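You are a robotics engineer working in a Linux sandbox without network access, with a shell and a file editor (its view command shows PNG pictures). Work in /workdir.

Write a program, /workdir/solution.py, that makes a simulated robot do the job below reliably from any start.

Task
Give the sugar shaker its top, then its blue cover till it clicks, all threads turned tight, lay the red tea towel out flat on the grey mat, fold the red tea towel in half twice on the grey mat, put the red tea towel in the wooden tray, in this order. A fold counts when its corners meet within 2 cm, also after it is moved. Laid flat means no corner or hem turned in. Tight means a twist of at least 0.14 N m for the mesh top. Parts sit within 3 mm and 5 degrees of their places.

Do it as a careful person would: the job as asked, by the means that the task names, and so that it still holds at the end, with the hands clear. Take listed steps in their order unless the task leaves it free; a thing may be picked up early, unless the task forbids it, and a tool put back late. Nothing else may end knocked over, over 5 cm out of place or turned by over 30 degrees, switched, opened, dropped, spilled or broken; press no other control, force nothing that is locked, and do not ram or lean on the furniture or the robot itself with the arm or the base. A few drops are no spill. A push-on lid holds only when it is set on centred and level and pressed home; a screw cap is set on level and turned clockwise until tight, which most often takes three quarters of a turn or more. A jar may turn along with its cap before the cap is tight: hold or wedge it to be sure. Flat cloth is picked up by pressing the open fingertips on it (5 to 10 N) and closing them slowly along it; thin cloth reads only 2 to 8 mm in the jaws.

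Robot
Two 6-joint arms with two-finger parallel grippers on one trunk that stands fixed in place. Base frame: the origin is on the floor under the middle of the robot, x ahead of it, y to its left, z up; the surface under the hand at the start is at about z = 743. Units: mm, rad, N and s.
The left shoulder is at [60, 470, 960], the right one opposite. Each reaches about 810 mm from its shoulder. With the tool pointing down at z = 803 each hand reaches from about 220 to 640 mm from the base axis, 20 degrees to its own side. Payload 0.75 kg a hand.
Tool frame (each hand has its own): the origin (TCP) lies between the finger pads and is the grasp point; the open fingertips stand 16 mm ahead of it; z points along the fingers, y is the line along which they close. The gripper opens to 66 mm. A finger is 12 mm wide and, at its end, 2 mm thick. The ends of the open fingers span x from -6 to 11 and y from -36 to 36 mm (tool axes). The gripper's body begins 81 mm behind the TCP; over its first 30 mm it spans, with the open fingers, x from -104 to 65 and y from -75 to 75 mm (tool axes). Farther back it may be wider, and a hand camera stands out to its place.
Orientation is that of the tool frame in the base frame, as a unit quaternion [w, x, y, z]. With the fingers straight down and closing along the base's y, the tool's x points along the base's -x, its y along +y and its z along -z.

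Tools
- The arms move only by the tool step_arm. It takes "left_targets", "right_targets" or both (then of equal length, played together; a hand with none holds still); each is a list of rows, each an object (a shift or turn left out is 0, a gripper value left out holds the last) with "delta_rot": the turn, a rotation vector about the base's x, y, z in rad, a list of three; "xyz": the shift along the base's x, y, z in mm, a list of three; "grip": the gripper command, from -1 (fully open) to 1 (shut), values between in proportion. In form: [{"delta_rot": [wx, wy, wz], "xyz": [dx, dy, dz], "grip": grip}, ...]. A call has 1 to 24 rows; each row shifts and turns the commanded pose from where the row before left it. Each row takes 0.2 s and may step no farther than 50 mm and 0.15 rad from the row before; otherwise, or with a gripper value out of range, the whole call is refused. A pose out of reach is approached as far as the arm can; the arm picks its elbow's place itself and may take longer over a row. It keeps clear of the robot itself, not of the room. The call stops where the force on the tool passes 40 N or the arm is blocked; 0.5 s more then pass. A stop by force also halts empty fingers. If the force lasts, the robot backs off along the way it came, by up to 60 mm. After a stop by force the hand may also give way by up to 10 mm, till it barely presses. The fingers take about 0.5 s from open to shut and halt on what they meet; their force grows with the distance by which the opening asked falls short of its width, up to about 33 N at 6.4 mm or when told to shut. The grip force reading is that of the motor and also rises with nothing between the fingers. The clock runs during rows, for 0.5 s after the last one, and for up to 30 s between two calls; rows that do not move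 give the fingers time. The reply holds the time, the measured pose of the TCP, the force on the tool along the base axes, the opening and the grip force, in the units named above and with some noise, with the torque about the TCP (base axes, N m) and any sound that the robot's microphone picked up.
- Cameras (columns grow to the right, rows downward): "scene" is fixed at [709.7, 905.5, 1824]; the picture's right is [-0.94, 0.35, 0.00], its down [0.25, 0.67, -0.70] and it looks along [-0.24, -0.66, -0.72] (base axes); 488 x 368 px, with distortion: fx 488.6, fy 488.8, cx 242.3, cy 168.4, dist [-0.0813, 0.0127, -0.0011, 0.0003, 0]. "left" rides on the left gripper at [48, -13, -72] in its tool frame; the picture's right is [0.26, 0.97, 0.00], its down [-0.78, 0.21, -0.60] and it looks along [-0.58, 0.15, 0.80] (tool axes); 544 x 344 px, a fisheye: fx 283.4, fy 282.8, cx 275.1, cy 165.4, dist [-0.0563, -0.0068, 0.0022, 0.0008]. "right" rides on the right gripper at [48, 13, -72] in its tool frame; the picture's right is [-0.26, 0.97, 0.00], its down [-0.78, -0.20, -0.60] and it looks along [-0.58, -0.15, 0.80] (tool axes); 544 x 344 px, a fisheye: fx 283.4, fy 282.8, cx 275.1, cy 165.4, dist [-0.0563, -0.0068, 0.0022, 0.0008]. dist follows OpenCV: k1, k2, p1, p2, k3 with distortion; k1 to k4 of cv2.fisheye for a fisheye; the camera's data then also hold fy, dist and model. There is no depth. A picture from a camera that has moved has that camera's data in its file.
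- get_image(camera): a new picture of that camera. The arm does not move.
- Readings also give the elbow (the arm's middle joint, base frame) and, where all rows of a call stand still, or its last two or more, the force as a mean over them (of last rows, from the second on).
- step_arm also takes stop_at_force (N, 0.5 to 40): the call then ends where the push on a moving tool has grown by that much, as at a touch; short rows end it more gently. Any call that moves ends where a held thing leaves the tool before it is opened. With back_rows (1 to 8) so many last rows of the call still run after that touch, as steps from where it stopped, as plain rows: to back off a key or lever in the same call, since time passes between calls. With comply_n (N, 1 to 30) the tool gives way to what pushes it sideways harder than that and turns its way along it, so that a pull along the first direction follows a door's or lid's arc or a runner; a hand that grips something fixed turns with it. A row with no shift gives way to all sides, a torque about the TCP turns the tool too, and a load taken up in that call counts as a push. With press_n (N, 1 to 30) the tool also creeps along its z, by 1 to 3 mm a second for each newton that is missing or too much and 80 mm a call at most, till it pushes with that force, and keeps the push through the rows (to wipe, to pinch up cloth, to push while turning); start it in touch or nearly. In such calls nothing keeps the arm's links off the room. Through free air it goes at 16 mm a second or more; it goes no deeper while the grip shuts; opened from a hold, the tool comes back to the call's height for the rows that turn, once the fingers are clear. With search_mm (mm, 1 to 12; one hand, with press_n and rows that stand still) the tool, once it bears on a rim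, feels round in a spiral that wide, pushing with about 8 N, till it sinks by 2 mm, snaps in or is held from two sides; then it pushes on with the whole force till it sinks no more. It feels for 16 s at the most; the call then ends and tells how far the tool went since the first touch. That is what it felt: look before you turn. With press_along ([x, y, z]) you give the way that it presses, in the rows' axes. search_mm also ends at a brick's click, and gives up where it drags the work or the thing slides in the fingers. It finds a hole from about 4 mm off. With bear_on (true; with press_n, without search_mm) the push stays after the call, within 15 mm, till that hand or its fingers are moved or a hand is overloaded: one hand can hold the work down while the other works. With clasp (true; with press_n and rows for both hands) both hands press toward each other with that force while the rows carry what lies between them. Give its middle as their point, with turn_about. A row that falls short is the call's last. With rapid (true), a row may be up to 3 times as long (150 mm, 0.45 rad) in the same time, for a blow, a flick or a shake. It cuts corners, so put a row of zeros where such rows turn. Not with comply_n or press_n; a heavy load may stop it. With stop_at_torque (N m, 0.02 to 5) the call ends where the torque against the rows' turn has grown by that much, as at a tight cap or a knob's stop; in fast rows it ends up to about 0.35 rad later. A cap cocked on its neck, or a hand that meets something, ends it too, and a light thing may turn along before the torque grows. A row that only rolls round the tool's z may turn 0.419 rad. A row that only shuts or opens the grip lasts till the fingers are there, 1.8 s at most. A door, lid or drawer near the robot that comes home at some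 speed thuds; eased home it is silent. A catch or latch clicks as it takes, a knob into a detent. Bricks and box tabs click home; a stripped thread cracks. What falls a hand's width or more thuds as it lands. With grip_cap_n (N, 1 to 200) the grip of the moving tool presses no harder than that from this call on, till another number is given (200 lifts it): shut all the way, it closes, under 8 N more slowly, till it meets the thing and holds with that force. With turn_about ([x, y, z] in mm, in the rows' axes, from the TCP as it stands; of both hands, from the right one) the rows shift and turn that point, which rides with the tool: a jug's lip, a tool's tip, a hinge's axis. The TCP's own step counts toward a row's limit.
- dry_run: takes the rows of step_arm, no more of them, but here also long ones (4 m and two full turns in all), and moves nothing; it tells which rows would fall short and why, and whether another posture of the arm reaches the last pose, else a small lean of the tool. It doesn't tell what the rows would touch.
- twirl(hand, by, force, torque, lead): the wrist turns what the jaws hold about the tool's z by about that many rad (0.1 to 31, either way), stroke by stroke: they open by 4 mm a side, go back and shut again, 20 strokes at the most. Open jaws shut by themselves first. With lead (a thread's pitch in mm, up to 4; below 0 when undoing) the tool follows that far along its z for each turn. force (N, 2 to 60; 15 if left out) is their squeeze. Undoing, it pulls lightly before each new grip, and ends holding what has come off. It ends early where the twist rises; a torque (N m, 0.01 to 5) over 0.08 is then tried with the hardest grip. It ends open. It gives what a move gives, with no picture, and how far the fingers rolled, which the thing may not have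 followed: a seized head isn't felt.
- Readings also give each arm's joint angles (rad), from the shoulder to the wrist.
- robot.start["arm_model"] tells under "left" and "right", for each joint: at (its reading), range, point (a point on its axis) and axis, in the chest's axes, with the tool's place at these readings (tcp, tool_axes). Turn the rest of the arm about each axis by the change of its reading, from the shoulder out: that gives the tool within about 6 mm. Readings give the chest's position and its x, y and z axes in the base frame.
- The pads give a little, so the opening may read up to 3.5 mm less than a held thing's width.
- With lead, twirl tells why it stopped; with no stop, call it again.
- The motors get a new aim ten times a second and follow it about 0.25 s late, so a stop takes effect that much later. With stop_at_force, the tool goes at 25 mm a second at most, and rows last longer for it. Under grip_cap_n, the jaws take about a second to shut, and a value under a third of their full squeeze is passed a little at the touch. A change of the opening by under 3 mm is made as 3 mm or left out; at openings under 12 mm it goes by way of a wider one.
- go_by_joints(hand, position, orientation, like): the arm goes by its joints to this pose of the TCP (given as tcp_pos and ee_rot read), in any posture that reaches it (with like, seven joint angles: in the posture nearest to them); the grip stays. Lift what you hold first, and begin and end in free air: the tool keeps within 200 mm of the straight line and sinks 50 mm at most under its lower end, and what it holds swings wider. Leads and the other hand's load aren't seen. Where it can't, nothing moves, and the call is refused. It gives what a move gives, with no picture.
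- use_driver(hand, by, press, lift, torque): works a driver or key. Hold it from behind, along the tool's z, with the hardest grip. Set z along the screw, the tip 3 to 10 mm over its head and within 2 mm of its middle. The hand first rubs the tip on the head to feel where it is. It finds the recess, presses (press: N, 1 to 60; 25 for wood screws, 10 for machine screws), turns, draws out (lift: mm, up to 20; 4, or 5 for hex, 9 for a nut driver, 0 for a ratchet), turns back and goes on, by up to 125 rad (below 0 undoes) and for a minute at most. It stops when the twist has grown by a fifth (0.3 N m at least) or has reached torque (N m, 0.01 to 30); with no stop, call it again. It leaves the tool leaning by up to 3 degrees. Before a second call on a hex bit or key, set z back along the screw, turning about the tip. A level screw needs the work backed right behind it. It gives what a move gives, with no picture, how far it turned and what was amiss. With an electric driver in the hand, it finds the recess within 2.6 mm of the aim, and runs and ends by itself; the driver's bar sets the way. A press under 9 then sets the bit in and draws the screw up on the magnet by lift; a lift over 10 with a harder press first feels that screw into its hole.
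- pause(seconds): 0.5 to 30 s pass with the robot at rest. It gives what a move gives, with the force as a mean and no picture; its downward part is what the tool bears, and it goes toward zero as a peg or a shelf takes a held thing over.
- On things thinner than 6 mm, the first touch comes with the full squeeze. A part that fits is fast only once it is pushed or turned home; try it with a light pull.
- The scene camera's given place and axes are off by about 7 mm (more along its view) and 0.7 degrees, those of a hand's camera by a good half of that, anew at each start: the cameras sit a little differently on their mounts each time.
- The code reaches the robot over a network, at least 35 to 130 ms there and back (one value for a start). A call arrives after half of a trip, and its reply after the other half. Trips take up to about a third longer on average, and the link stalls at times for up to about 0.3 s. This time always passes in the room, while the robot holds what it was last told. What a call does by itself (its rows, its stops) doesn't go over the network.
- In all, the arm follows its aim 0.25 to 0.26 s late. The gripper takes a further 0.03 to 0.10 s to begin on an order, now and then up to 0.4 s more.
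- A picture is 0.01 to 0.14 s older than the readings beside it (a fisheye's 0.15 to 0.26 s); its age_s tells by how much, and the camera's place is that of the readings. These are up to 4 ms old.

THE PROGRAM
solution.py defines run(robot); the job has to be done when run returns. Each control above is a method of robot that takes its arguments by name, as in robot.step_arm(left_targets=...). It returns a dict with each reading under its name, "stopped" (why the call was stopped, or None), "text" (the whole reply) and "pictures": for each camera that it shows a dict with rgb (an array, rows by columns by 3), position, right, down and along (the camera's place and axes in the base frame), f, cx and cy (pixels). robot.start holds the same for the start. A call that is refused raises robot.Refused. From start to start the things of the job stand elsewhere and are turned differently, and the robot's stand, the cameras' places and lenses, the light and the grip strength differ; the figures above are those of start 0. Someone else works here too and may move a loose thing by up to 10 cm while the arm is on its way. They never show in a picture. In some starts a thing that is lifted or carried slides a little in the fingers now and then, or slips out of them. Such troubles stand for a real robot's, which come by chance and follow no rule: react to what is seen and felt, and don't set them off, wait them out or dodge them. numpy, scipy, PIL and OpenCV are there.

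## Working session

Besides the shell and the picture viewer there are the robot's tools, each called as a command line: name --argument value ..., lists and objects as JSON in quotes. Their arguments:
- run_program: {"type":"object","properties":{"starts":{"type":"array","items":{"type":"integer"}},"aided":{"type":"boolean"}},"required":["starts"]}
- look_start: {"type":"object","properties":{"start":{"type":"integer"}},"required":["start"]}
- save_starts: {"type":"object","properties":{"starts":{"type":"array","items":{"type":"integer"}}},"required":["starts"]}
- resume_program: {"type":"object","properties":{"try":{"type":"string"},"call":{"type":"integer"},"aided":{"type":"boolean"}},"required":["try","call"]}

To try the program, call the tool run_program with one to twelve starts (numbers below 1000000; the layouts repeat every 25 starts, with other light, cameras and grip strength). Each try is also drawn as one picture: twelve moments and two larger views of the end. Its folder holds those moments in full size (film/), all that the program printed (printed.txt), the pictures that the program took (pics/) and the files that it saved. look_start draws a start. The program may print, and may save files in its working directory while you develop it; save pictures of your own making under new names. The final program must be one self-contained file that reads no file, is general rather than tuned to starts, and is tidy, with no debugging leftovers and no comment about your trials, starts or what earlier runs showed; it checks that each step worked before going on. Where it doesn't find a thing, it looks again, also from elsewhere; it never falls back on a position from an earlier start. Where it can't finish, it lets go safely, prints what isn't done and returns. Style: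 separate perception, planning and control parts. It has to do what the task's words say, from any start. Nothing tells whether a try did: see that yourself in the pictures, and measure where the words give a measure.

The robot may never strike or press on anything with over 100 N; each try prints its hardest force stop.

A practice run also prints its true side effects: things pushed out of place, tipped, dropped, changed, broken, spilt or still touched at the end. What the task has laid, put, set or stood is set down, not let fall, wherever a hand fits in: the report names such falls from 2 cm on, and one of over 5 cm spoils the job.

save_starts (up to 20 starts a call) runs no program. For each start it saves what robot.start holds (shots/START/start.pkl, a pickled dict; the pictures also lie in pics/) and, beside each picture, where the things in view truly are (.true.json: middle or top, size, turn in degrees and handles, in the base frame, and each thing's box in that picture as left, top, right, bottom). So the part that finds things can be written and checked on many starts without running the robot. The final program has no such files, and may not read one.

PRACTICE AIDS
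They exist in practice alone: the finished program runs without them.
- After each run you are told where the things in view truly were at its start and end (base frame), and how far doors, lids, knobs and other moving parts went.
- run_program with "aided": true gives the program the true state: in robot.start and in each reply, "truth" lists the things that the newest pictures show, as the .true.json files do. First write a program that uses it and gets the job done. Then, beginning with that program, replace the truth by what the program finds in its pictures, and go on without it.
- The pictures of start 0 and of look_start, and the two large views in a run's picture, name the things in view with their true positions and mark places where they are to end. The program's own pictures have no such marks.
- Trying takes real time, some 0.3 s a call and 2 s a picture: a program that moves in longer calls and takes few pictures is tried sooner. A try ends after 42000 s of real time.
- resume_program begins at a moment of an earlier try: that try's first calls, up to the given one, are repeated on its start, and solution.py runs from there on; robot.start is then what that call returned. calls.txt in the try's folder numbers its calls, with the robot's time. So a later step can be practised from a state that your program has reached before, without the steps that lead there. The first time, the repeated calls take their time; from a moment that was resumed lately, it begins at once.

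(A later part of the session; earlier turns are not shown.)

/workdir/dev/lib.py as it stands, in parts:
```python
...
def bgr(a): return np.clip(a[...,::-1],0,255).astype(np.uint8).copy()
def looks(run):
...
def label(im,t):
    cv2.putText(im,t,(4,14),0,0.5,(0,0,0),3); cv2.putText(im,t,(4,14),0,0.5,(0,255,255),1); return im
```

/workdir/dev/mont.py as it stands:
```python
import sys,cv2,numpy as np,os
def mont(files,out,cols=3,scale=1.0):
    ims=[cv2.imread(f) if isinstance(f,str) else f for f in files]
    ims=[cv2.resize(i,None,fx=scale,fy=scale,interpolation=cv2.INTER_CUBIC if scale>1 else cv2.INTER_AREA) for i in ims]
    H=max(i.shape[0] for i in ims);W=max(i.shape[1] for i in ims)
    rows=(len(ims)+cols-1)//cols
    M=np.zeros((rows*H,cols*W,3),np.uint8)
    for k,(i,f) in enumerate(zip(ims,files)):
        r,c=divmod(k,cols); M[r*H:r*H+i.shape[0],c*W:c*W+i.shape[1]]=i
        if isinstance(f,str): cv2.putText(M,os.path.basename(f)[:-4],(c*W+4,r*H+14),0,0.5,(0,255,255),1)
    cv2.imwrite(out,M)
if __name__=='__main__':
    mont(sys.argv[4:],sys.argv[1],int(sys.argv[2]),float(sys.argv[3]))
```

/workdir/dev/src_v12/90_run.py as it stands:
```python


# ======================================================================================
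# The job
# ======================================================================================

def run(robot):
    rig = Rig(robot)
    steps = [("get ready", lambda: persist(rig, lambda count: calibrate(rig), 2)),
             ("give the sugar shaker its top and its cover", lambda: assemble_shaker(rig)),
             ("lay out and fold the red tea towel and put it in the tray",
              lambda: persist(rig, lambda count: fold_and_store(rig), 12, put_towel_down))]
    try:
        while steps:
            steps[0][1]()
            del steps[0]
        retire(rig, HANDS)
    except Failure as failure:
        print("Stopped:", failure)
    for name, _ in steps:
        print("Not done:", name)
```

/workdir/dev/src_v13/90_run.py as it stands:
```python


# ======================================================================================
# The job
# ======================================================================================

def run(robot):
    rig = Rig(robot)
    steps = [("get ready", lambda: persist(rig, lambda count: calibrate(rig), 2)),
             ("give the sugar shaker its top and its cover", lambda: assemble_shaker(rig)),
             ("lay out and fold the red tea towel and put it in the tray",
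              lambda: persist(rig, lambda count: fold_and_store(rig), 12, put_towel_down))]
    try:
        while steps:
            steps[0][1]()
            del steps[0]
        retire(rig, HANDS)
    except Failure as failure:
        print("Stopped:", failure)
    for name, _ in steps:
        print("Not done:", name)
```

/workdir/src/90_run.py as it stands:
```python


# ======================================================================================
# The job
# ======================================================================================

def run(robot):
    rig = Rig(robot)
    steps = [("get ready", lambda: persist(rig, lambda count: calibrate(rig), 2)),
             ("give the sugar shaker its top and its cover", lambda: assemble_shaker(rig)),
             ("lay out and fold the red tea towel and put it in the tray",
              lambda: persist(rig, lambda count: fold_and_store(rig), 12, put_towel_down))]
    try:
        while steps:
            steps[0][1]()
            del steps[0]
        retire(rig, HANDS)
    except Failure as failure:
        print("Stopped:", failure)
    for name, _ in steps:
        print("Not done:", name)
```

```bash
cd /workdir && cat dev/lib.py dev/v49.py dev/rp.py; python3 dev/foldstat.py 076; cat src/20_cloth_vision.py
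```

```text
import glob,os
_src=''.join(open(f).read() for f in sorted(glob.glob('/workdir/src/[0-8]*.py')))
exec(compile(_src,'lib','exec'))
import pickle,json,time,sys
from mont import mont
np.set_printoptions(precision=2,suppress=True,linewidth=200)
def bgr(a): return np.clip(a[...,::-1],0,255).astype(np.uint8).copy()
def looks(run):
    L=pickle.load(open(f'/workdir/runs/{run}/looks.pkl','rb'))
    for l in L:
        c=Camera.__new__(Camera); c.__dict__.update(l['cam'])
        if c.rgb.ndim<3: c.rgb=cv2.imdecode(c.rgb,1)[...,::-1]; c.clear=cv2.imdecode(c.clear,0)
        c.rgb=c.rgb.astype(np.float32); c.clear=c.clear.astype(np.float32); l['cam']=c
        l['T']={t['name']:t for t in l['truth'] or []}
        if 'red tea towel' in l['T'] and 'grey mat' in l['T']:
            m=l['T']['grey mat']; true=frame(m['top'],turn(np.radians(m['yaw']+90)*UP)); l['to_cal']=mat_frame(l['mat'])@inverse(true)
            l['corners']=carry(l['to_cal'],np.array(l['T']['red tea towel']['own_corners']))
    return L
def label(im,t):
    cv2.putText(im,t,(4,14),0,0.5,(0,0,0),3); cv2.putText(im,t,(4,14),0,0.5,(0,255,255),1); return im
from lib import *
ims=[]
for run in sys.argv[4:]:
  for l in looks(run):
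    if l['tag'] in sys.argv[3].split(','): ims.append(label(bgr(cv2.resize(l['cam'].rgb,(544,344))*1.1),f"{run[-4:]} {l['tag']} {l['call']} z{l['cam'].position[2]-743:.0f}"))
mont(ims,'/workdir/view/a.png',int(sys.argv[1]),float(sys.argv[2]))
# rp.py cols scale run:from:to ...   raw pictures of a run (indices into the sorted list)
from lib import *
ims=[]
for a in sys.argv[3:]:
    run,i,j=a.split(':'); fs=sorted(glob.glob(f'/workdir/runs/{run}/pics/*.png'),key=lambda f:int(os.path.basename(f).split('_')[0]))
    num=lambda f:int(os.path.basename(f).split('_')[0])
    sel=fs[int(i):(int(j) if j else None)] if i.startswith('-') else [f for f in fs if int(i)<=num(f)<=int(j)]
    for f in sel: ims.append(label(cv2.resize(cv2.imread(f),(544,344)),run[-4:]+' '+os.path.basename(f)))
mont(ims,'/workdir/view/a.png',int(sys.argv[1]),float(sys.argv[2]))
0123 076_203 R[-4,0] L[-2,2] | [2,2] [1,-20] [2,-3] s22.0 g6 X t is turned in
0123 076_204 R[2,-3] L[-1,-1] X ome out square
0123 076_204 R[-2,2] L[-3,0] | [6,-5] [5,-13] [2,0] s14.5 g15 X t is turned in
0123 076_209 R[-3,-2] L[-2,-2] | [2,-1] [-1,-4] [1,2] s6.4 g6 X t is turned in
0123 076_212 R[-2,0] L[-2,1] | [11,6] [8,7] [2,-1] s14.4 g3 | [0,6] [-4,6] [0,0] s10.0 g6 DONE
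1032 076_202 X hout the towel
1032 076_202 R[-1,4] L[-3,2] | [8,-6] [2,9] [4,-1] s16.9 g21 X rs do not meet
1032 076_202 R[-5,1] L[-3,2] | [1,-1] [-1,-1] [2,1] s6.2 g6 | [-1,-7] [2,-5] [0,1] s9.5 g4 DONE
1032 076_206 R[-5,-3] L[2,-2] | [6,4] [0,11] [2,4] s12.1 g14 | [1,-1] [-4,-4] [-2,-1] s8.8 g8 DONE
1032 076_208 R[-5,1] L[-2,0] | [4,-26] [3,1] [1,1] s27.3 g17 X rs do not meet
1032 076_209 R[-4,-2] L[-3,-5] | [0,10] [-9,17] [3,5] s19.5 g15 | [-8,-5] [-15,-10] [-3,2] s18.3 g18 X rs do not meet
1032 076_209 R[-5,-1] L[-2,-3] | [1,9] [-9,17] [3,3] s19.3 g20 X rs do not meet
1032 076_210 R[-1,2] L[-2,3] | [0,-3] [-12,11] [2,-2] s19.3 g20 X rs do not meet
1032 076_211 R[-3,-4] L[0,-3] | [-2,3] [-4,12] [1,3] s13.6 g14 X t is turned in
1032 076_213 R[-2,-1] L[-2,2] | [2,2] [-4,8] [3,0] s11.7 g14 | [-4,-3] [-8,-6] [-1,1] s12.2 g11 DONE
2301 076_203 R[-5,3] L[-3,2] | [-1,-1] [-5,1] [2,-2] s7.7 g4 X t is turned in
3210 076_202 R[-3,-4] L[-2,-3] | [-80,-80] [-8,18] [3,3] s122.6 g29 X rs do not meet
3210 076_208 R[-4,-3] L[2,2] | [0,6] [-3,9] [1,1] s11.7 g10 | [-8,-3] [-9,-3] [-1,1] s11.7 g13 DONE
3210 076_210 R[-4,-3] L[-1,3] | [5,5] [1,6] [1,-1] s9.3 g5 | [-2,0] [-3,-2] [0,-1] s7.3 g4 DONE
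3210 076_211 R[-3,-1] L[-3,1] | [-5,-4] [-25,-31] [4,-1] s41.0 g6 X t is turned in

# ======================================================================================
# Perception: the towel
# ======================================================================================

def redness(camera):
    """How far each pixel's hue lies toward the towel's red; about 0 for the table, the mat and the wood."""
    red, green, blue = np.log(cv2.GaussianBlur(camera.rgb, (0, 0), 0.7) + 10.0).transpose(2, 0, 1)
    hue = red + blue - 2 * green
    plain = (np.abs(hue) < 0.09) & (green > np.log(80.0))
    hue = hue - (np.median(hue[plain]) if plain.any() else 0.0)
    return np.where((red > green + 0.05) & (red > np.log(45.0)), hue, 0.0).astype(np.float32)


Corner = collections.namedtuple("Corner", "tip inward bluntness")


class ClothMap:
    """The towel's footprint; nearer cameras count far more."""

    STEP = 1.5

    def __init__(self, cameras, z=MAT_Z + 2):
        self.cameras, self.grid = cameras, Grid(TABLE_AREA, self.STEP)
        points = np.dstack([self.grid.xy, np.full(self.grid.xy.shape[:2], z)])
        votes = np.zeros(points.shape[:2])
        for camera in cameras:
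            pixels, nearness = camera.project(points), (200 / length(points - camera.position)) ** 6
            valid, hue = camera.sees(pixels), sample(redness(camera), pixels)
            red = cv2.morphologyEx((hue > 0.1).astype(np.uint8), cv2.MORPH_OPEN, disc(1)) & valid
            cloth = cv2.morphologyEx(red, cv2.MORPH_CLOSE, disc(20))
            votes += cv2.erode(valid.astype(np.uint8), disc(3)) * nearness * (2.0 * cloth - 1)
        contours = cv2.findContours((votes > 0).astype(np.uint8), cv2.RETR_EXTERNAL, cv2.CHAIN_APPROX_NONE)[0]
        if not contours:
            raise Failure("the red towel is not in sight")
        contour = max(contours, key=cv2.contourArea)
        self.mask = cv2.drawContours(np.zeros(votes.shape, np.uint8), [contour], 0, 1, -1)
        beside_bare = cv2.dilate((votes < 0).astype(np.uint8), disc(2))[contour[:, 0, 1], contour[:, 0, 0]] > 0
        self.outline = self.grid.place(contour[beside_bare, 0])
        self.share = self.mask.sum() * self.STEP ** 2 / TOWEL_SIZE.prod()
        self.depths = cv2.distanceTransform(self.mask, cv2.DIST_L2, 5) * self.STEP

    @property
    def centre(self):
        return self.grid.xy[self.mask > 0].mean(0)

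    def depth(self, points):
        """How far inside the footprint these points lie."""
        return sample(self.depths, self.grid.cell(points))

    def dent(self, place, size):
        """How far the outline reaches into a rectangle at the most."""
        inside = np.abs((self.outline - place[:2, 3]) @ place[:2, :2])
        return np.min(size / 2 - inside, axis=1).max()

    def corner(self, near, inward, within=70.0):
        """The outline's tip near a point, the direction that halves it, and how much it lacks of a square corner."""
        close = self.outline[length(self.outline - near[:2]) < within]
        if len(close) < 20:
            raise Failure("a corner of the towel is not where it was expected")
        inward = unit(inward[:2])
        for _ in range(3):
            reach = close @ inward
            tip = close[reach < reach.min() + 2].mean(0)
            offsets = self.outline - tip
            ring, side = np.abs(length(offsets) - 50) < 25, offsets @ [-inward[1], inward[0]]
            hems = [offsets[ring & (sign * side > 0)].astype(np.float32) for sign in (1, -1)]
            if min(map(len, hems)) < 10:
                break
            lines = np.array([cv2.fitLine(hem, cv2.DIST_HUBER, 0, 0.01, 0.01).reshape(2, 2) for hem in hems])
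            inward = unit(np.sign(np.sum(lines[:, 0] * lines[:, 1], 1)) @ lines[:, 0] + 0.01 * inward)
        reach = close @ inward
        return Corner(tip, inward, np.ptp(close[reach < reach.min() + 6] @ [-inward[1], inward[0]]) / 2 - 6)

    def corners(self):
        """The four corners, by end (1 is far from the robot, -1 near) and by the hand on whose side they lie."""
        box = cv2.boxPoints(cv2.minAreaRect(self.grid.xy[self.mask > 0].astype(np.float32)))
        corners = {}
        for end, hand in itertools.product((1, -1), HANDS):
            index = np.argmax((box - box.mean(0)) @ [end / np.ptp(box[:, 0]), SIDE[hand] / np.ptp(box[:, 1])])
            sides = unit(box[[index - 1, index - 3]] - box[index])
            nearest = self.outline[np.argmin(length(self.outline - box[index]))]
            corners[end, hand] = self.corner(nearest, sides.sum(0), 70.0)
        return corners


def fit_rectangle(corners, size):
    """The frame of the rectangle of this size that fits four corners best, and how far one lies off its place at the most."""
    tips = np.array([at_height(corner.tip, MAT_Z) for corner in corners.values()])
    ideal = np.array([[end * size[0] / 2, SIDE[hand] * size[1] / 2, 0.0] for end, hand in corners])
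    place = frame(tips.mean(0), turn(np.arctan2(np.cross(ideal, tips)[:, 2].sum(), np.sum(ideal * tips)) * UP))
    return place, length(carry(place, ideal) - tips).max()


def side_lengths(corners):
    """Of four corners: the lengths of the two sides that lead away from the robot, and of the two others."""
    return (np.array([length(corners[1, hand].tip - corners[-1, hand].tip) for hand in HANDS]),
            np.array([length(corners[end, "left"].tip - corners[end, "right"].tip) for end in (1, -1)]))


def stripes_along(camera, start, end, inward):
    """The share of the pattern's contrast, in a band inside a hem, that stays the same along that hem."""
    shade, best = np.log(camera.rgb[..., 1] + 10), 0.0
    for slant in np.linspace(-12, 12, 7):
        line = np.linspace(start - slant * inward, end + slant * inward, 60)
        band = line[:, None] + np.arange(8.0, 66.0, 2.0)[:, None] * inward
        pixels = camera.project(np.dstack([band, np.full(band.shape[:2], MAT_Z + 5)]))
        values, valid = sample(shade, pixels), camera.sees(pixels)
        if valid.mean() > 0.5:
            values = (values - values[valid].mean()) * valid
            best = max(best, np.var(values.mean(0)) / (np.var(values) + 1e-9) / valid.mean())
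    return best


def plaid_phase(cloth, corner, z):
    """How far a crossing of the plaid's stripes lies from a corner's tip along both hems, and the stripes' directions."""
    camera = min(cloth.cameras, key=lambda camera: length(camera.position[:2] - corner.tip))
    depths, fits = np.mgrid[14.0:92.0, 14.0:92.0].reshape(2, -1).T, []
    angles = 2 * np.pi * depths / PLAID_PERIOD
    waves = np.c_[np.sin(angles), np.cos(angles), np.ones(len(depths))]
    for twist in np.radians(np.arange(-16, 17, 2)):
        axes = turn((heading(corner.inward) - np.pi / 4 + twist) * UP)[:, :2].T
        pixels = camera.project(at_height(corner.tip, z) + depths[None] @ axes)
        red, green, _ = np.log(sample(camera.rgb, pixels)[0] + 10).T
        weights = camera.sees(pixels)[0] * np.exp(-(length(depths - 42) / 42) ** 2)
        terms = np.linalg.lstsq(waves * weights[:, None], (green - red) * weights, rcond=None)[0]
        misfit = length((waves @ terms - green + red) * weights) / (length(weights) + 1e-9)
        fits.append((misfit, np.arctan2(terms[:2], terms[2:4]) * PLAID_PERIOD / (2 * np.pi), axes[:, :2]))
    return min(fits, key=lambda fit: fit[0])[1:]


def stacked_tips(cloth, stack, z, top_phase):
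    """The corners that show in a stack from above: the uppermost by its plaid, and those that stick out under it."""
    phase, axes = plaid_phase(cloth, stack, z)
    close = cloth.outline[length(cloth.outline - stack.tip) < 50]
    return np.array([stack.tip + ((phase - top_phase + 11) % PLAID_PERIOD - 11) @ axes]
                    + [close[np.argmin(close @ level_direction(heading(stack.inward) + side)[:2])] for side in (-0.4, 0, 0.4)])


def relief(cameras, points):
    """How high the plaid lies over a raster of points: where its pictures from several places agree best."""
    def blurred(values, width):
        return cv2.GaussianBlur(values.astype(np.float32), (0, 0), width)

    shades = [blurred(np.log((camera.rgb[..., 0] + 10) / (camera.rgb[..., 1] + 10)), 0.7) for camera in cameras]
    heights, scores = np.arange(-6.0, 32.0), []
    for height in heights:
        views = []
        for camera, shade in zip(cameras, shades):
            pixels = camera.project(points + height * UP)
            values, valid = sample(shade, pixels), camera.sees(pixels)
            views.append(((values - blurred(values * valid, 3) / (blurred(valid, 3) + 1e-3)) * valid, valid))
        sums = np.sum([(blurred(one * two, 5), np.sqrt(blurred(one ** 2 * in_two, 5) * blurred(two ** 2 * in_one, 5)))
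                       for (one, in_one), (two, in_two) in itertools.combinations(views, 2)], axis=0)
        scores.append((sums[0] / (sums[1] + 1e-4)).ravel())
    return heights[0] + peak_offsets(np.transpose(scores))[0].reshape(points.shape[:2])


def lump_height(cameras, tips, z):
    """How far a packet bulges near the last of its four tips, as it does over a corner that is turned in."""
    hems = unit(sorted(tips[1:3] - tips[3], key=length))
    points = at_height(tips[3], z) + np.mgrid[0:120:1.5, 0:120:1.5].transpose(1, 2, 0) @ np.pad(hems, ((0, 0), (0, 1)))
    heights = relief(cameras, points)[4:, 4:]
    return heights[:66, :46].max() - np.percentile(heights, 25)


def lowest_tip(camera, grip):
    """A guess at the lowest point of the towel that hangs from the grip and its width just above, or None."""
    step, across = 1.5, unit(np.cross(grip - camera.position, UP))
    drop, side = np.meshgrid(np.arange(0.0, grip[2] - MAT_Z, step), np.arange(-180.0, 180.0, step), indexing="ij")
    points = grip + side[..., None] * across - drop[..., None] * UP
    pixels = camera.project(points)
    valid = camera.sees(pixels)
    red = cv2.morphologyEx((valid & (sample(redness(camera), pixels) > 0.1)).astype(np.uint8), cv2.MORPH_OPEN,
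                           np.ones((3, 1), np.uint8))
    _, labels, stats, _ = cv2.connectedComponentsWithStats(cv2.morphologyEx(red, cv2.MORPH_CLOSE, disc(5)))
    towel = (labels > 0) & (stats[labels, cv2.CC_STAT_AREA] > 400)
    if not towel.any():
        return None
    rows, columns = np.nonzero(towel)
    row, column = rows.max(), int(np.median(columns[rows >= rows.max() - 1]))
    if row + 5 > len(valid) or not valid[row:row + 5, max(column - 4, 0):column + 5].all():
        return None
    _, parts = cv2.connectedComponents(towel[max(row - 17, 0):row + 1].astype(np.uint8))
    own = parts[-1][towel[row]][0]
    return points[row, column], step * np.sum(parts[0] == own)


def meeting_point(eyes, guesses):
    """The point nearest to the lines of sight from the eyes through the guesses, as low as the lowest line passes."""
    eyes, guesses = np.array(eyes), np.array(guesses)
    rays, distances = unit(guesses - eyes), length(guesses - eyes)
    weights = (np.eye(3) - 0.999 * rays[:, :, None] * rays[:, None]) / distances[:, None, None] ** 2
    point = np.linalg.solve(weights.sum(0), np.einsum("nij,nj->i", weights, guesses))
    return at_height(point, np.min(eyes[:, 2] + rays[:, 2] * length(point - eyes)))


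def sheet_heading(headings, widths):
    """The heading of an upright sheet that looks this wide along these headings."""
    candidates = np.radians(np.arange(0.0, 180.0, 3.0))
    shown = np.abs(np.sin(np.array(headings) - candidates[:, None]))
    return candidates[np.argmax(shown @ widths / length(shown))]


# ======================================================================================
# Perception: the tray
# ======================================================================================

def spot_tray(cameras, step):
    """The frame of the middle of the tray's floor, with x along its length, or None."""
    grid = Grid(TABLE_AREA, step)
    votes = np.zeros(grid.xy.shape[:2])
    for camera in cameras:
        colours, valid = grid.view(camera, TRAY_RIM_Z)
        red, green, blue = np.log((colours + 5) / table_white(camera)).transpose(2, 0, 1)
        wood = (green - blue > 0.15) & (red - green > 0.05) & (red - green < 1.5 * (green - blue)) & (red > -1.5)
        red_cloth = ((red + blue - 2 * green > 0.2) & (red - green > 0.3)).astype(np.uint8)
        covered = cv2.morphologyEx(cv2.morphologyEx(red_cloth, cv2.MORPH_OPEN, disc(1)), cv2.MORPH_CLOSE, disc(13 / step))
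        votes += valid * np.where(covered, 0.3, 2.0 * wood - 1)
    votes = np.clip(votes, -1, 1)
    x, y, angle, score = best_rectangle(grid, votes, -votes, TRAY_SIZE, 15.0, np.radians(np.arange(-44, 45, 2)))
    return frame([x, y, TRAY_FLOOR_Z], turn(angle * UP)) if score > 0.4 else None
```

```bash
cd /workdir && cat > dev/v54.py <<'E'
# v54.py cols scale run:callfrom:callto ... looks by call range
from lib import *
ims=[]; cache={}
for a in sys.argv[3:]:
    run,i,j=a.split(':'); L=cache.setdefault(run,None) or looks(run); cache[run]=L
    for l in L:
        if int(i)<=l['call']<=int(j): ims.append(label(bgr(cv2.resize(l['cam'].rgb,(544,344))*1.1),f"{run[-4:]} {l['tag']} {l['call']} {l['name']}"))
mont(ims,'/workdir/view/a.png',int(sys.argv[1]),float(sys.argv[2]))
E
rm -f view/a.png; cd dev; python3 v54.py 2 1.3 076_start207:418:424 076_start207:858:862 076_start205:305:309
```

```text
(no output)
```

View /workdir/view/a.png

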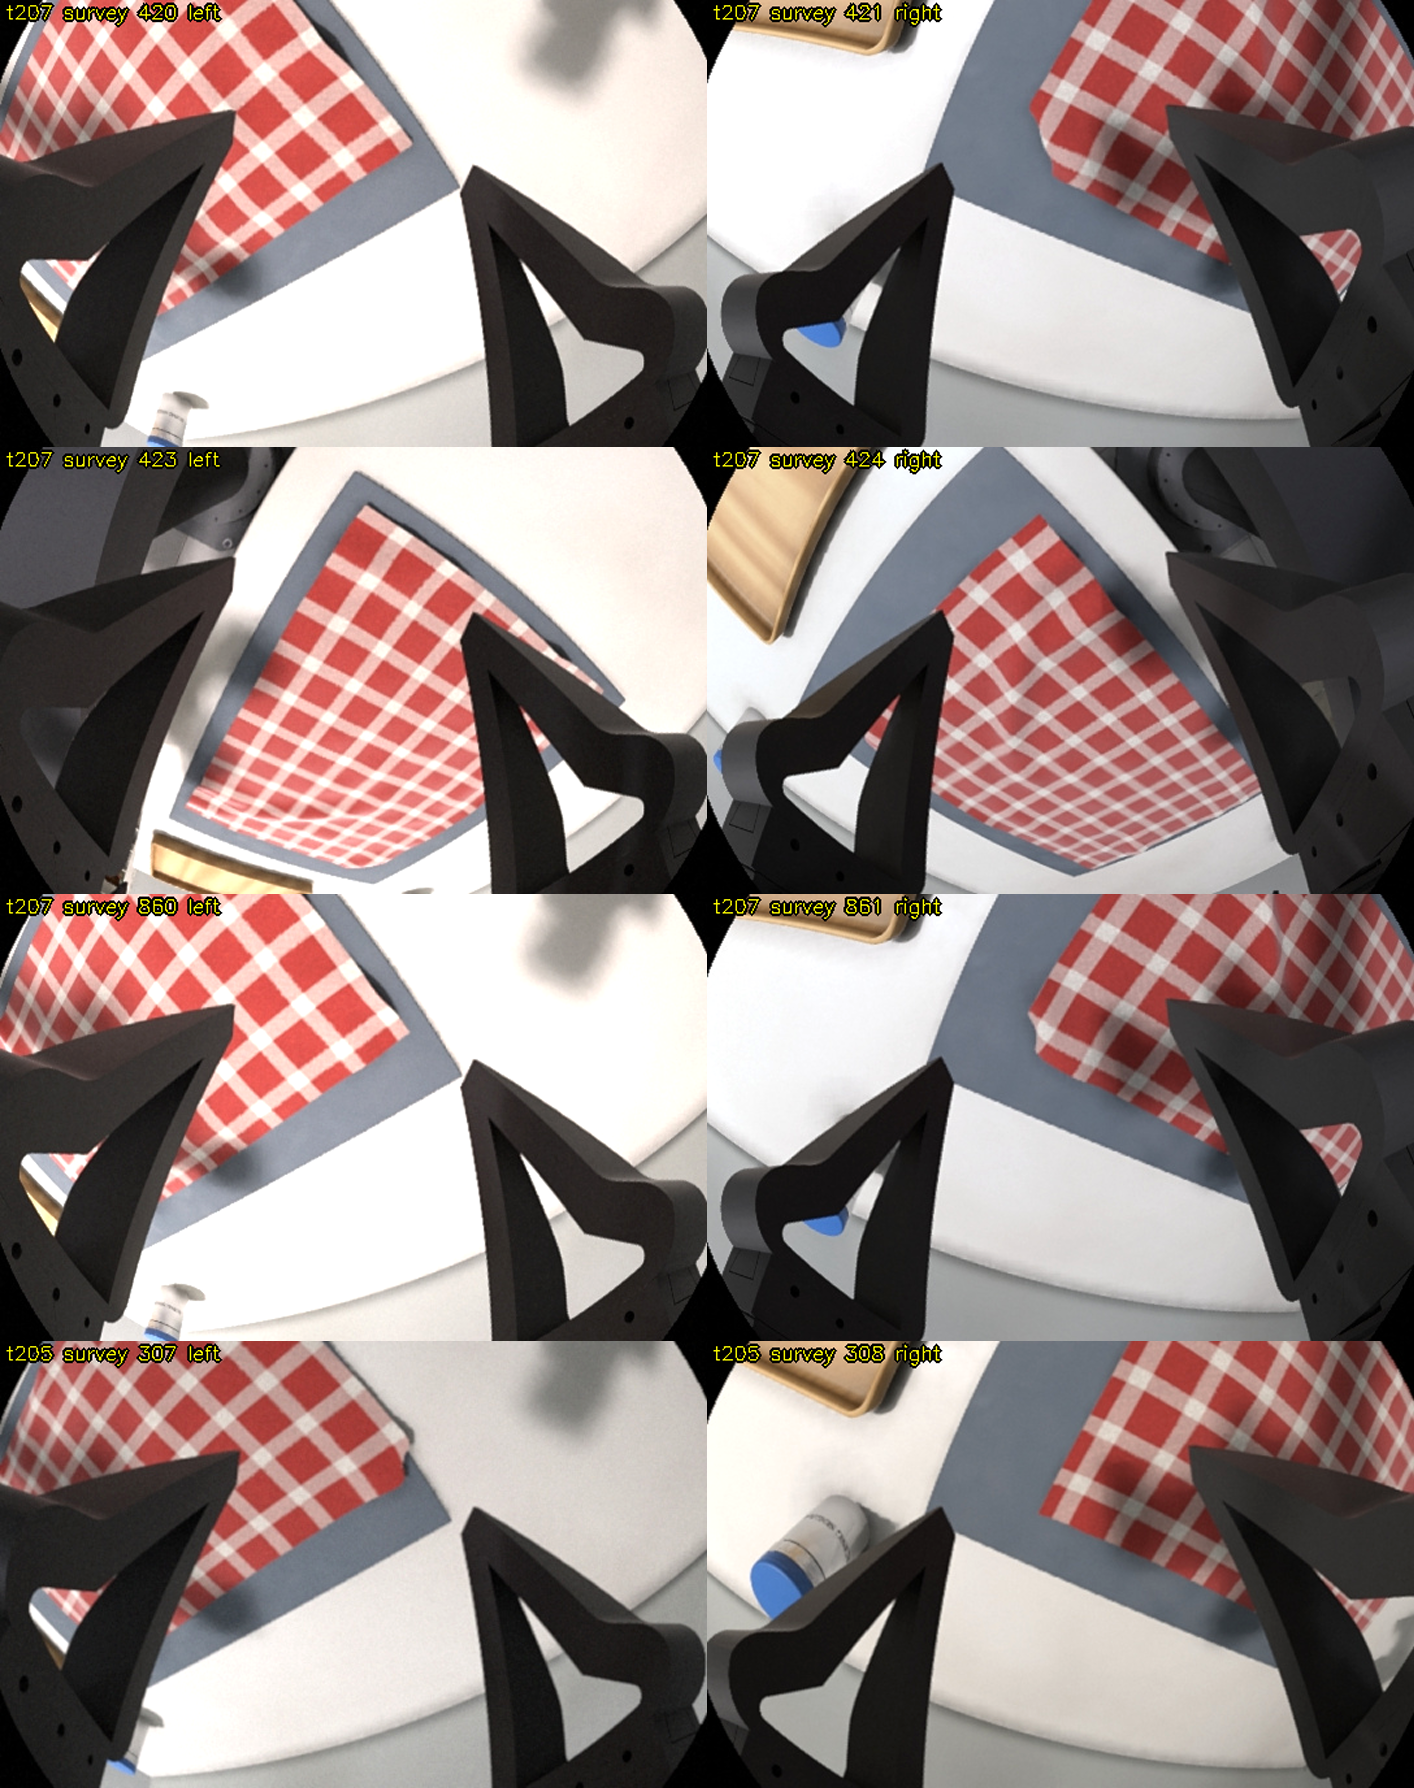

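```bash
cd /workdir && for r in $(ls runs | cut -d_ -f1 | sort -u | tail -22); do n=$(ls -d runs/${r}_* | wc -l); if [ $n -ge 6 ]; then echo "== $r n=$n starts $(ls -d runs/${r}_* | sed 's/.*start//' | tr '\n' ' ') FLAT $(cat runs/${r}_*/log.txt 2>/dev/null | grep -c FLAT) DONE $(cat runs/${r}_*/log.txt 2>/dev/null| grep -c DONE)"; cat runs/${r}_*/log.txt runs/${r}_*/printed.txt 2>/dev/null | grep Setback | sed 's/.*Setback: //' | sort | uniq -c | sort -rn | awk '{$1=$1};1' | tr '\n' ';'; echo; fi; done; cat dev/x9.py; cat dev/laystat.py
```

```text
== 057 n=12 starts 12 13 15 16 17 19 2 21 22 24 5 9  FLAT 8 DONE 5
2 the towel slipped out of the fingers;2 the towel lies out of reach;1 the fingers did not get the whole corner of the folded towel;
== 060 n=12 starts 100 101 103 104 106 107 108 110 111 113 114 123  FLAT 9 DONE 6
6 the blue cover was not found;2 the towel slipped out of the fingers;2 the folded towel does not lie within the tray;2 the blue cover slipped out of the fingers;1 the towel did not come to lie flat;1 the shaker can is not where it was;1 the mesh top did not screw tight;
== 061 n=10 starts 125 126 127 128 129 130 131 132 133 134  FLAT 0 DONE 0

== 062 n=12 starts 12 126 128 132 135 136 137 138 15 16 19 21  FLAT 8 DONE 6

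== 063 n=12 starts 139 140 141 142 143 144 145 146 147 148 149 150  FLAT 13 DONE 11
1 the folded towel does not lie square;
== 064 n=12 starts 151 152 153 154 155 156 157 158 159 160 161 162  FLAT 10 DONE 9

== 065 n=12 starts 103 114 163 165 166 167 168 169 170 171 172 173  FLAT 11 DONE 10
4 the shaker can is not where it was;2 the mesh top is not where it was;1 the shaker can slipped out of the fingers;1 the mesh top did not screw tight;1 the hanging towel's lowest corner was missed;1 the folded towel's corners do not meet;1 the blue cover slipped out of the fingers;
== 066 n=12 starts 174 175 176 177 178 179 180 181 182 183 184 185  FLAT 13 DONE 7
4 the towel lies out of reach;2 the hanging towel's lowest corner was not seen;2 the folded towel's corners do not meet;1 the folded towel does not lie within the tray;
== 069 n=12 starts 186 187 188 189 190 191 192 193 194 198 199 201  FLAT 9 DONE 5
4 the folded towel's corners do not meet;2 the towel slipped out of the fingers;2 the towel did not come to lie flat;
== 070 n=12 starts 1000 1001 1002 1003 1004 1005 1006 1007 1008 1009 1012 1013  FLAT 0 DONE 0
7 the folded towel's corners do not meet;3 the towel did not come to lie flat;3 the blue cover was not found;2 the mesh top did not screw tight;1 the towel did not open;1 the mesh top slipped out of the fingers;1 the mesh top slid in the fingers;1 the mesh top is not where it was;1 the fingers did not get round the blue cover;1 the blue cover slipped out of the fingers;
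== 076 n=12 starts 202 203 204 205 206 207 208 209 210 211 212 213  FLAT 20 DONE 6
8 the towel did not come to lie flat;6 the folded towel's corners do not meet;6 the folded towel bulges as over a corner that is turned in;3 the towel did not open;3 the shaker can is not where it was;3 the mesh top is not where it was;2 the towel slipped out of the fingers;1 the hanging towel's lowest corner was not seen;1 the first fold did not come out square;1 the fingers closed without the towel;1 no long hem of the towel was caught;
LIMIT = 440
def experiment(robot):
    rig = Rig(robot); calibrate(rig); save_cal(rig)
    persist(rig, lambda count: fold_and_store(rig), 12, put_towel_down)
    retire(rig, HANDS)
import re,glob,sys
for r in sys.argv[1:]:
  out=[]
  for f in sorted(glob.glob(f'/workdir/runs/{r}_*/log.txt')):
    s='';face=None;fl=None
    for l in open(f):
        if '>>' not in l: continue
        m=re.search(r"flaps (\{.*\})",l)
        if m: fl=eval(m.group(1))
        if 'catch_lowest_corner span' in l: s+='c'
        if '< lay_by_hem' in l and 'FAILED' not in l:
            if fl: s+='A' if fl['left']>fl['right'] else 'B'; fl=None
            else: s+='N' if '-1' in l.split('lay_by_hem')[1] else 'F'
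        if '< stretch_diagonal' in l: s+='s'
        if '< free_corner' in l: s+='e'
        if 'FLAT' in l: s+='='
        if 'Setback' in l or ('FAILED' in l and not s.endswith('!')): s+='' if s.endswith('!') else '!'
        m=re.search(r'SURVEY  .*spread ([\d.]+)',l)
        if m: s+=f'({float(m.group(1)):.0f})'
        m=re.search(r'GAP (\d+)',l)
        if m: s+=f'~{m.group(1)}'
        if 'DONE' in l: s+='.'
    out.append(f.split('start')[1].split('/')[0]+':'+s)
  print(r,'  '.join(out))
```

```bash
cd /workdir && python3 dev/laystat.py 062 063 064 065 066 069 076; echo; python3 dev/foldstat.py 063 064 065 066 069 | cut -c1-150; for r in 063 064 065 066 069; do d=$(ls -d runs/${r}_* | head -1); echo == $r; grep -A2 -E "^(DRAPE|SWING) =" $d/solution.py | grep -v "^--\|^$"; done
```

```text
062 12:ccAFs=(22)(25)!  126:ccBs=(33)(11).  128:ccc(432)B(421)F  132:cc  135:ccAFs=(17)(19).  136:cccss=(19)  137:ccs=(86)(80).  138:ccAs=(15)(11).  15:c!  16:ccsB=(12)(14).  19:ccsBNN  21:cccsss=(7)(5).
063 139:ccAs=(70)(73).  140:ccAs=(12)(10).  141:ccA=(22)(12).  142:cccBsNs=(17)(14).  143:ccBsssNsss=(14)(14).  144:ccB=(18)(20).  145:ccA=(19)(23).  146:ccB=(13)(25).  147:ccA=(12)(11).  148:cccBs=(12)(10).  149:ccAss=(14)(9)!ccA=  150:ccB=(46)(26).
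064 151:ccBsssNs=  152:ccAs=(8)(6).  153:ccBNs=(12)(18).  154:ccAss=(20)(20).  155:ccAs=(21)(24).  156:c!  157:ccBs=(13)(16).  158:ccBs=(11)(11).  159:ccBF=(8)(11).  160:ccAs=(15)(18).  161:cc  162:ccBs=(14)(15).
065 103:!ccAs=(34)~5(36)~21.  114:!ccBsNNccBNFNscc  163:!ccA=(32)~22(21)~18.  165:ccBFs=(11)~14(12)~10.  166:ccBNsssFsFccA=(14)~16(19)~18.  167:!cccAs=(25)~13(22)~15.  168:!ccB(494)(494)ccBss=(10)~3(14)~7.  169:ccBFs=(12)~4(8)~2.  170:ccBs=(13)~10(10)~14.  171:!ccB=(18)~18(28)~8.  172:ccA=(18)~20(24)~33!ccA(443)N(385)c!  173:ccBs=(11)~10(15)~11.
066 174:ccAs=(27)~4(10)~7.  175:ccAs=(7)~10(12)~10!ccA(456)!(456)!(456)!(456)!(456)  176:ccB=(23)~5(29)~14.  177:ccBs=(11)~11(11)~4.  178:ccBs=(16)~14(15)~13.  179:ccBs=(13)~12(21)~19!ccAs=  180:ccccA=(12)~13(11)~7.  181:c!ccBs=(8)~10(17)~14.  182:ccAsNcccBs=  183:ccB=(24)~17(18)~18!ccBs=(13)~13  184:c!ccBFccBs  185:ccBs=(8)~10(9)~9.
069 186:ccAss=(7)~5(10)~6.  187:ccA=(13)~3(10)~10.  188:ccBs=(16)~19!(16)cc  189:ccA=(11)~12(6)~5.  190:ccBFF!ccBs  191:!ccBFN=(13)~13(21)~20!  192:ccAs=(9)~4(10)~6.  193:ccB!ccccc  194:ccA=(8)~9(13)~9.  198:ccBsNssNs=(16)~20!  199:cc!ccAsNs  201:ccB=(18)~11(22)~20!cc
076 202:!ccBs=!ccBs=(17)~21!cccAs=(123)~29!ccA=(6)~6(10)~4.  203:!ccAs=(22)~6!ccccccc!cccBs=(8)~4!ccA!c  204:ccBFsNN!ccB!(449)ccB=!(416)ccBsFs=(14)~15!(12)cc  205:ccBsNNsF!ccBsFsFsNs!ccccBsNFsFss!c  206:ccBsNsNFs=(12)~14(9)~8.  207:!ccANssNssNs!ccANsNsNs!ccBsNsNsNs!cc  208:!ccB=(27)~17!ccAss=(12)~10(12)~13.  209:cccAs=(6)~6!(6)cccA!ccBs=(20)~15(18)~18!cccAs=(19)~20!  210:ccB=(19)~20!c!c!ccA=(9)~5(7)~4.  211:!ccBsssNs=(14)~14!cccAs=(41)~6!ccAsFsNsFs!ccB  212:ccANFss=(14)~3(10)~6.  213:!cccBs=(12)~14(12)~11.

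0123 063_139 R[-7,-2] L[-3,-2] | [12,-8] [-4,-67] [2,3] s70.2 | [17,3] [63,-31] [-3,0] s72.6 DONE
0123 063_140 R[-6,0] L[-2,2] | [12,1] [11,5] [1,-2] s12.4 | [3,8] [-1,9] [0,-1] s10.1 DONE
0123 063_141 R[-3,-4] L[-4,-3] | [12,-4] [11,-17] [3,4] s22.5 | [7,1] [9,1] [-3,1] s12.0 DONE
0123 063_145 R[-6,-3] L[-1,-2] | [14,-9] [14,-9] [-1,3] s18.7 | [22,3] [16,5] [-1,-2] s23.0 DONE
0123 063_147 R[-3,-6] L[1,-1] | [8,3] [5,-5] [-3,4] s12.1 | [8,0] [5,-1] [0,-5] s10.6 DONE
0123 063_149 R[-7,1] L[0,-2] | [6,11] [5,12] [1,2] s13.5 | [-4,1] [-5,1] [-1,-1] s9.0 X not lie square
0123 063_149 R[-60,28] L[-2,-2]
0123 064_152 R[-6,2] L[-5,0] | [5,-1] [7,0] [4,0] s7.6 | [0,-1] [-2,1] [0,0] s6.1 DONE
0123 064_154 R[-2,-1] L[-2,1] | [-2,-1] [-5,-19] [2,-2] s19.9 | [-4,-7] [14,-14] [0,-1] s20.2 DONE
0123 064_155 R[-5,3] L[-5,1] | [0,5] [-10,13] [5,-1] s20.9 | [-2,-12] [-15,-13] [2,2] s23.7 DONE
0123 064_160 R[-6,2] L[-4,2] | [-5,0] [-7,-13] [4,-3] s15.1 | [-2,-14] [-9,-13] [3,1] s17.9 DONE
0123 065_103 R[-8,-5] L[20,-8] | [14,-3] [9,-1] [-18,8] s33.9 g5 | [18,4] [4,3] [-10,-18] s36.0 g21 DONE
0123 065_163 R[-4,-1] L[-19,0] | [31,-5] [30,-4] [19,1] s32.0 g22 | [18,4] [8,5] [3,0] s21.0 g18 DONE
0123 065_167 R[-6,-1] L[-3,1] | [13,-5] [12,-21] [4,0] s24.6 g13 | [11,3] [21,3] [0,0] s21.6 g15 DONE
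0123 065_168 R[-3,-1] L[1,1] | [6,-3] [4,-3] [-2,-1] s10.4 g3 | [11,-5] [5,-4] [2,-5] s14.0 g7 DONE
0123 065_172 R[-5,0] L[-6,-3] | [11,-11] [11,-14] [5,3] s18.2 g20 | [20,-2] [12,-1] [-1,2] s23.6 g33 X rs do not meet
0123 066_174 R[-8,1] L[-18,-16] | [18,14] [18,18] [17,15] s26.7 g4 | [3,-4] [-4,-2] [0,-1] s10.3 g7 DONE
0123 066_175 R[-6,1] L[-3,3] | [3,-2] [3,-2] [1,-1] s7.0 g10 | [5,-8] [-3,-8] [0,-1] s11.7 g10 X ithin the tray
0123 066_180 R[-6,-2] L[-1,-1] | [0,-2] [-3,-9] [1,2] s11.7 g13 | [3,-8] [-5,-9] [0,-1] s10.7 g7 DONE
0123 066_182 R[-5,2] L[-3,0]
0123 066_183 R[-7,2] L[-4,4] | [7,-4] [8,-5] [3,-2] s12.8 g13
0123 069_186 R[-4,0] L[-2,2] | [4,0] [2,-1] [3,-2] s7.2 g5 | [4,-6] [-1,-4] [1,0] s10.0 g6 DONE
0123 069_187 R[-9,-9] L[-4,-5] | [8,7] [7,1] [3,5] s13.3 g3 | [5,-2] [-1,-2] [-3,0] s9.6 g10 DONE
0123 069_189 R[-5,-2] L[-6,-4] | [7,0] [9,-5] [5,4] s10.7 g12 | [0,-3] [-3,-1] [-2,2] s6.2 g5 DONE
0123 069_192 R[-6,-1] L[-7,0] | [7,-2] [7,-3] [6,0] s8.8 g4 | [4,-6] [1,-3] [0,2] s9.8 g6 DONE
0123 069_194 R[-6,-1] L[-5,-3] | [5,-2] [2,-2] [5,3] s8.1 g9 | [8,-8] [3,-7] [-1,1] s13.3 g9 DONE
1032 063_142 R[-4,-4] L[4,-4] | [11,1] [8,2] [-3,5] s16.6 | [10,-2] [8,-3] [0,-4] s13.6 DONE
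1032 063_143 R[-8,-1] L[0,0] | [6,7] [6,13] [-1,2] s14.5 | [7,-9] [0,-7] [1,-3] s14.5 DONE
1032 063_144 R[-8,2] L[-3,1] | [15,-9] [11,-3] [2,0] s18.5 | [18,7] [10,4] [2,0] s20.2 DONE
1032 063_146 R[-6,3] L[-1,2] | [5,-10] [4,-7] [2,-1] s12.7 | [21,-12] [18,-9] [1,0] s24.9 DONE
1032 063_148 R[-8,6] L[-3,1] | [9,-1] [4,10] [3,-1] s12.1 | [-4,5] [-9,3] [0,1] s10.3 DONE
1032 063_150 R[0,3] L[-3,2] | [1,-35] [1,11] [4,-1] s46.0 | [16,-16] [4,-20] [3,2] s25.6 DONE
1032 064_151 R[-27,22] L[-3,1]
1032 064_153 R[-4,-4] L[3,-2] | [-1,4] [-6,2] [-1,3] s11.7 | [3,-15] [4,-16] [0,-3] s18.3 DONE
1032 064_157 R[-2,-3] L[0,-1] | [-3,5] [-10,8] [1,2] s13.4 | [1,-12] [0,-15] [-1,0] s15.5 DONE
1032 064_158 R[-4,-1] L[-2,0] | [-2,5] [-5,8] [3,1] s10.7 | [-4,-7] [-6,-9] [-1,0] s11.2 DONE
1032 064_159 R[-6,0] L[-1,-1] | [-1,3] [-4,4] [3,1] s7.9 | [-2,-8] [-5,-9] [-1,1] s11.0 DONE
1032 064_162 R[-9,3] L[-2,-3] | [1,11] [-1,14] [3,4] s14.2 | [-10,-4] [-13,-6] [-3,0] s14.6 DONE
1032 065_165 R[-3,-4] L[2,1] | [6,-5] [-1,3] [-1,1] s11.4 g14 | [7,-2] [1,-4] [1,-2] s12.4 g10 DONE
1032 065_166 R[-1,0] L[-2,2] | [7,-12] [-2,-2] [1,-1] s14.5 g16 | [17,-7] [11,-11] [0,-1] s19.1 g18 DONE
1032 065_169 R[-8,-1] L[-1,-1] | [9,4] [7,6] [2,0] s11.5 g4 | [-2,0] [-2,0] [0,-1] s8.2 g2 DONE
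1032 065_170 R[-2,-1] L[-2,1] | [11,-3] [5,1] [1,1] s12.9 g10 | [7,4] [3,1] [0,-1] s10.0 g14 DONE
1032 065_171 R[-4,2] L[-2,3] | [5,-17] [0,-7] [2,-3] s18.2 g18 | [22,-16] [14,-16] [2,-1] s27.9 g8 DONE
1032 065_173 R[-10,2] L[-3,-2] | [7,-6] [6,2] [3,4] s11.2 g10 | [14,-3] [14,-3] [0,0] s15.2 g11 DONE
1032 066_176 R[-24,22] L[-5,0] | [-5,-13] [-1,-2] [5,0] s23.1 g5 | [16,-17] [5,-12] [0,1] s29.0 g14 DONE
1032 066_177 R[-3,-1] L[-2,0] | [2,3] [-5,8] [3,1] s11.4 g11 | [-2,-5] [-5,-8] [1,1] s11.0 g4 DONE
1032 066_178 R[0,3] L[-2,2] | [5,5] [-2,12] [4,-2] s16.0 g14 | [8,-10] [0,-13] [2,1] s15.0 g13 DONE
1032 066_179 R[-3,-1] L[-3,1] | [4,3] [-2,11] [4,0] s12.7 g12 | [9,-18] [-1,-20] [0,1] s21.4 g19 X rs do not meet
1032 066_179 R[-6,2] L[-2,0]
1032 066_181 R[-4,-1] L[-2,2] | [0,1] [-4,4] [2,-1] s8.4 g10 | [10,-13] [7,-15] [1,0] s16.7 g14 DONE
1032 066_183 R[-3,3] L[-4,4] | [3,-19] [-1,5] [4,-2] s24.4 g17 | [12,-2] [-6,-5] [1,2] s18.3 g18 X rs do not meet
1032 066_185 R[-5,-2] L[0,-1] | [0,4] [-3,7] [1,2] s7.9 g10 | [-5,-1] [-9,-2] [-1,0] s9.4 g9 DONE
1032 069_188 R[-2,5] L[-2,4] | [5,-8] [-5,5] [2,-4] s16.4 g19 X rs do not meet
1032 069_191 R[0,2] L[-4,6] | [5,-4] [-2,6] [4,-5] s13.1 g13 | [16,-12] [7,-15] [5,1] s21.2 g20 X rs do not meet
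1032 069_198 R[0,-1] L[3,-1] | [9,-7] [2,-4] [-2,2] s16.3 g20 X rs do not meet
1032 069_201 R[-8,4] L[-3,2] | [7,-14] [5,-2] [3,-1] s17.6 g11 | [20,-6] [12,-5] [0,0] s22.4 g20 X rs do not meet
== 063
SWING = (((-90, 60, -3), (-88, 135, -3), (-60, 140, -3), (-25, 130, -3)),
         ((10, 115, -3), (45, 105, -3), (65, 85, 4), (77, 48, 10)))
SWING_END = (90, 10, 18)
== 064
SWING = (((-90, 60, -3), (-88, 135, -3), (-60, 140, -3), (-25, 130, -3)),
         ((10, 115, -3), (45, 105, -3), (65, 85, 4), (77, 48, 10)))
SWING_END = (90, 10, 18)
== 065
SWING = (((-90, 60, -3), (-88, 135, -3), (-60, 140, -3), (-25, 130, -3)),
         ((10, 105, -3), (45, 72, 2), (65, 55, 6), (77, 45, 8), (87, 32, 8)))
SWING_END = (87.5, 10, 15)
== 066
SWING = (((-90, 60, -3), (-88, 135, -3), (-60, 140, -3), (-25, 130, -3)),
         ((10, 105, -3), (45, 72, 2), (65, 55, 6), (77, 45, 10), (89, 32, 12)))
SWING_END = (89.2, 10, 14)
== 069
DRAPE = (((10, 165, 0, 0), (135, 155, 0.45, 0.3)),
         ((122, 129, 0.4, 0.25), (60, 110, 0.15, 0), (5, 82, 0, 0), (-35, 50, 0.2, 0), (-80, 18, 0.4, 0)))
DRAPE_END = (-100, 8, 0.4, 0)
SWING = (((-90, 60, -3), (-88, 135, -3), (-60, 140, -3), (-25, 130, -3)),
         ((10, 105, -3), (45, 72, 2), (65, 55, 6), (77, 45, 10), (88.5, 32, 12)))
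SWING_END = (88.6, 10, 14)
```

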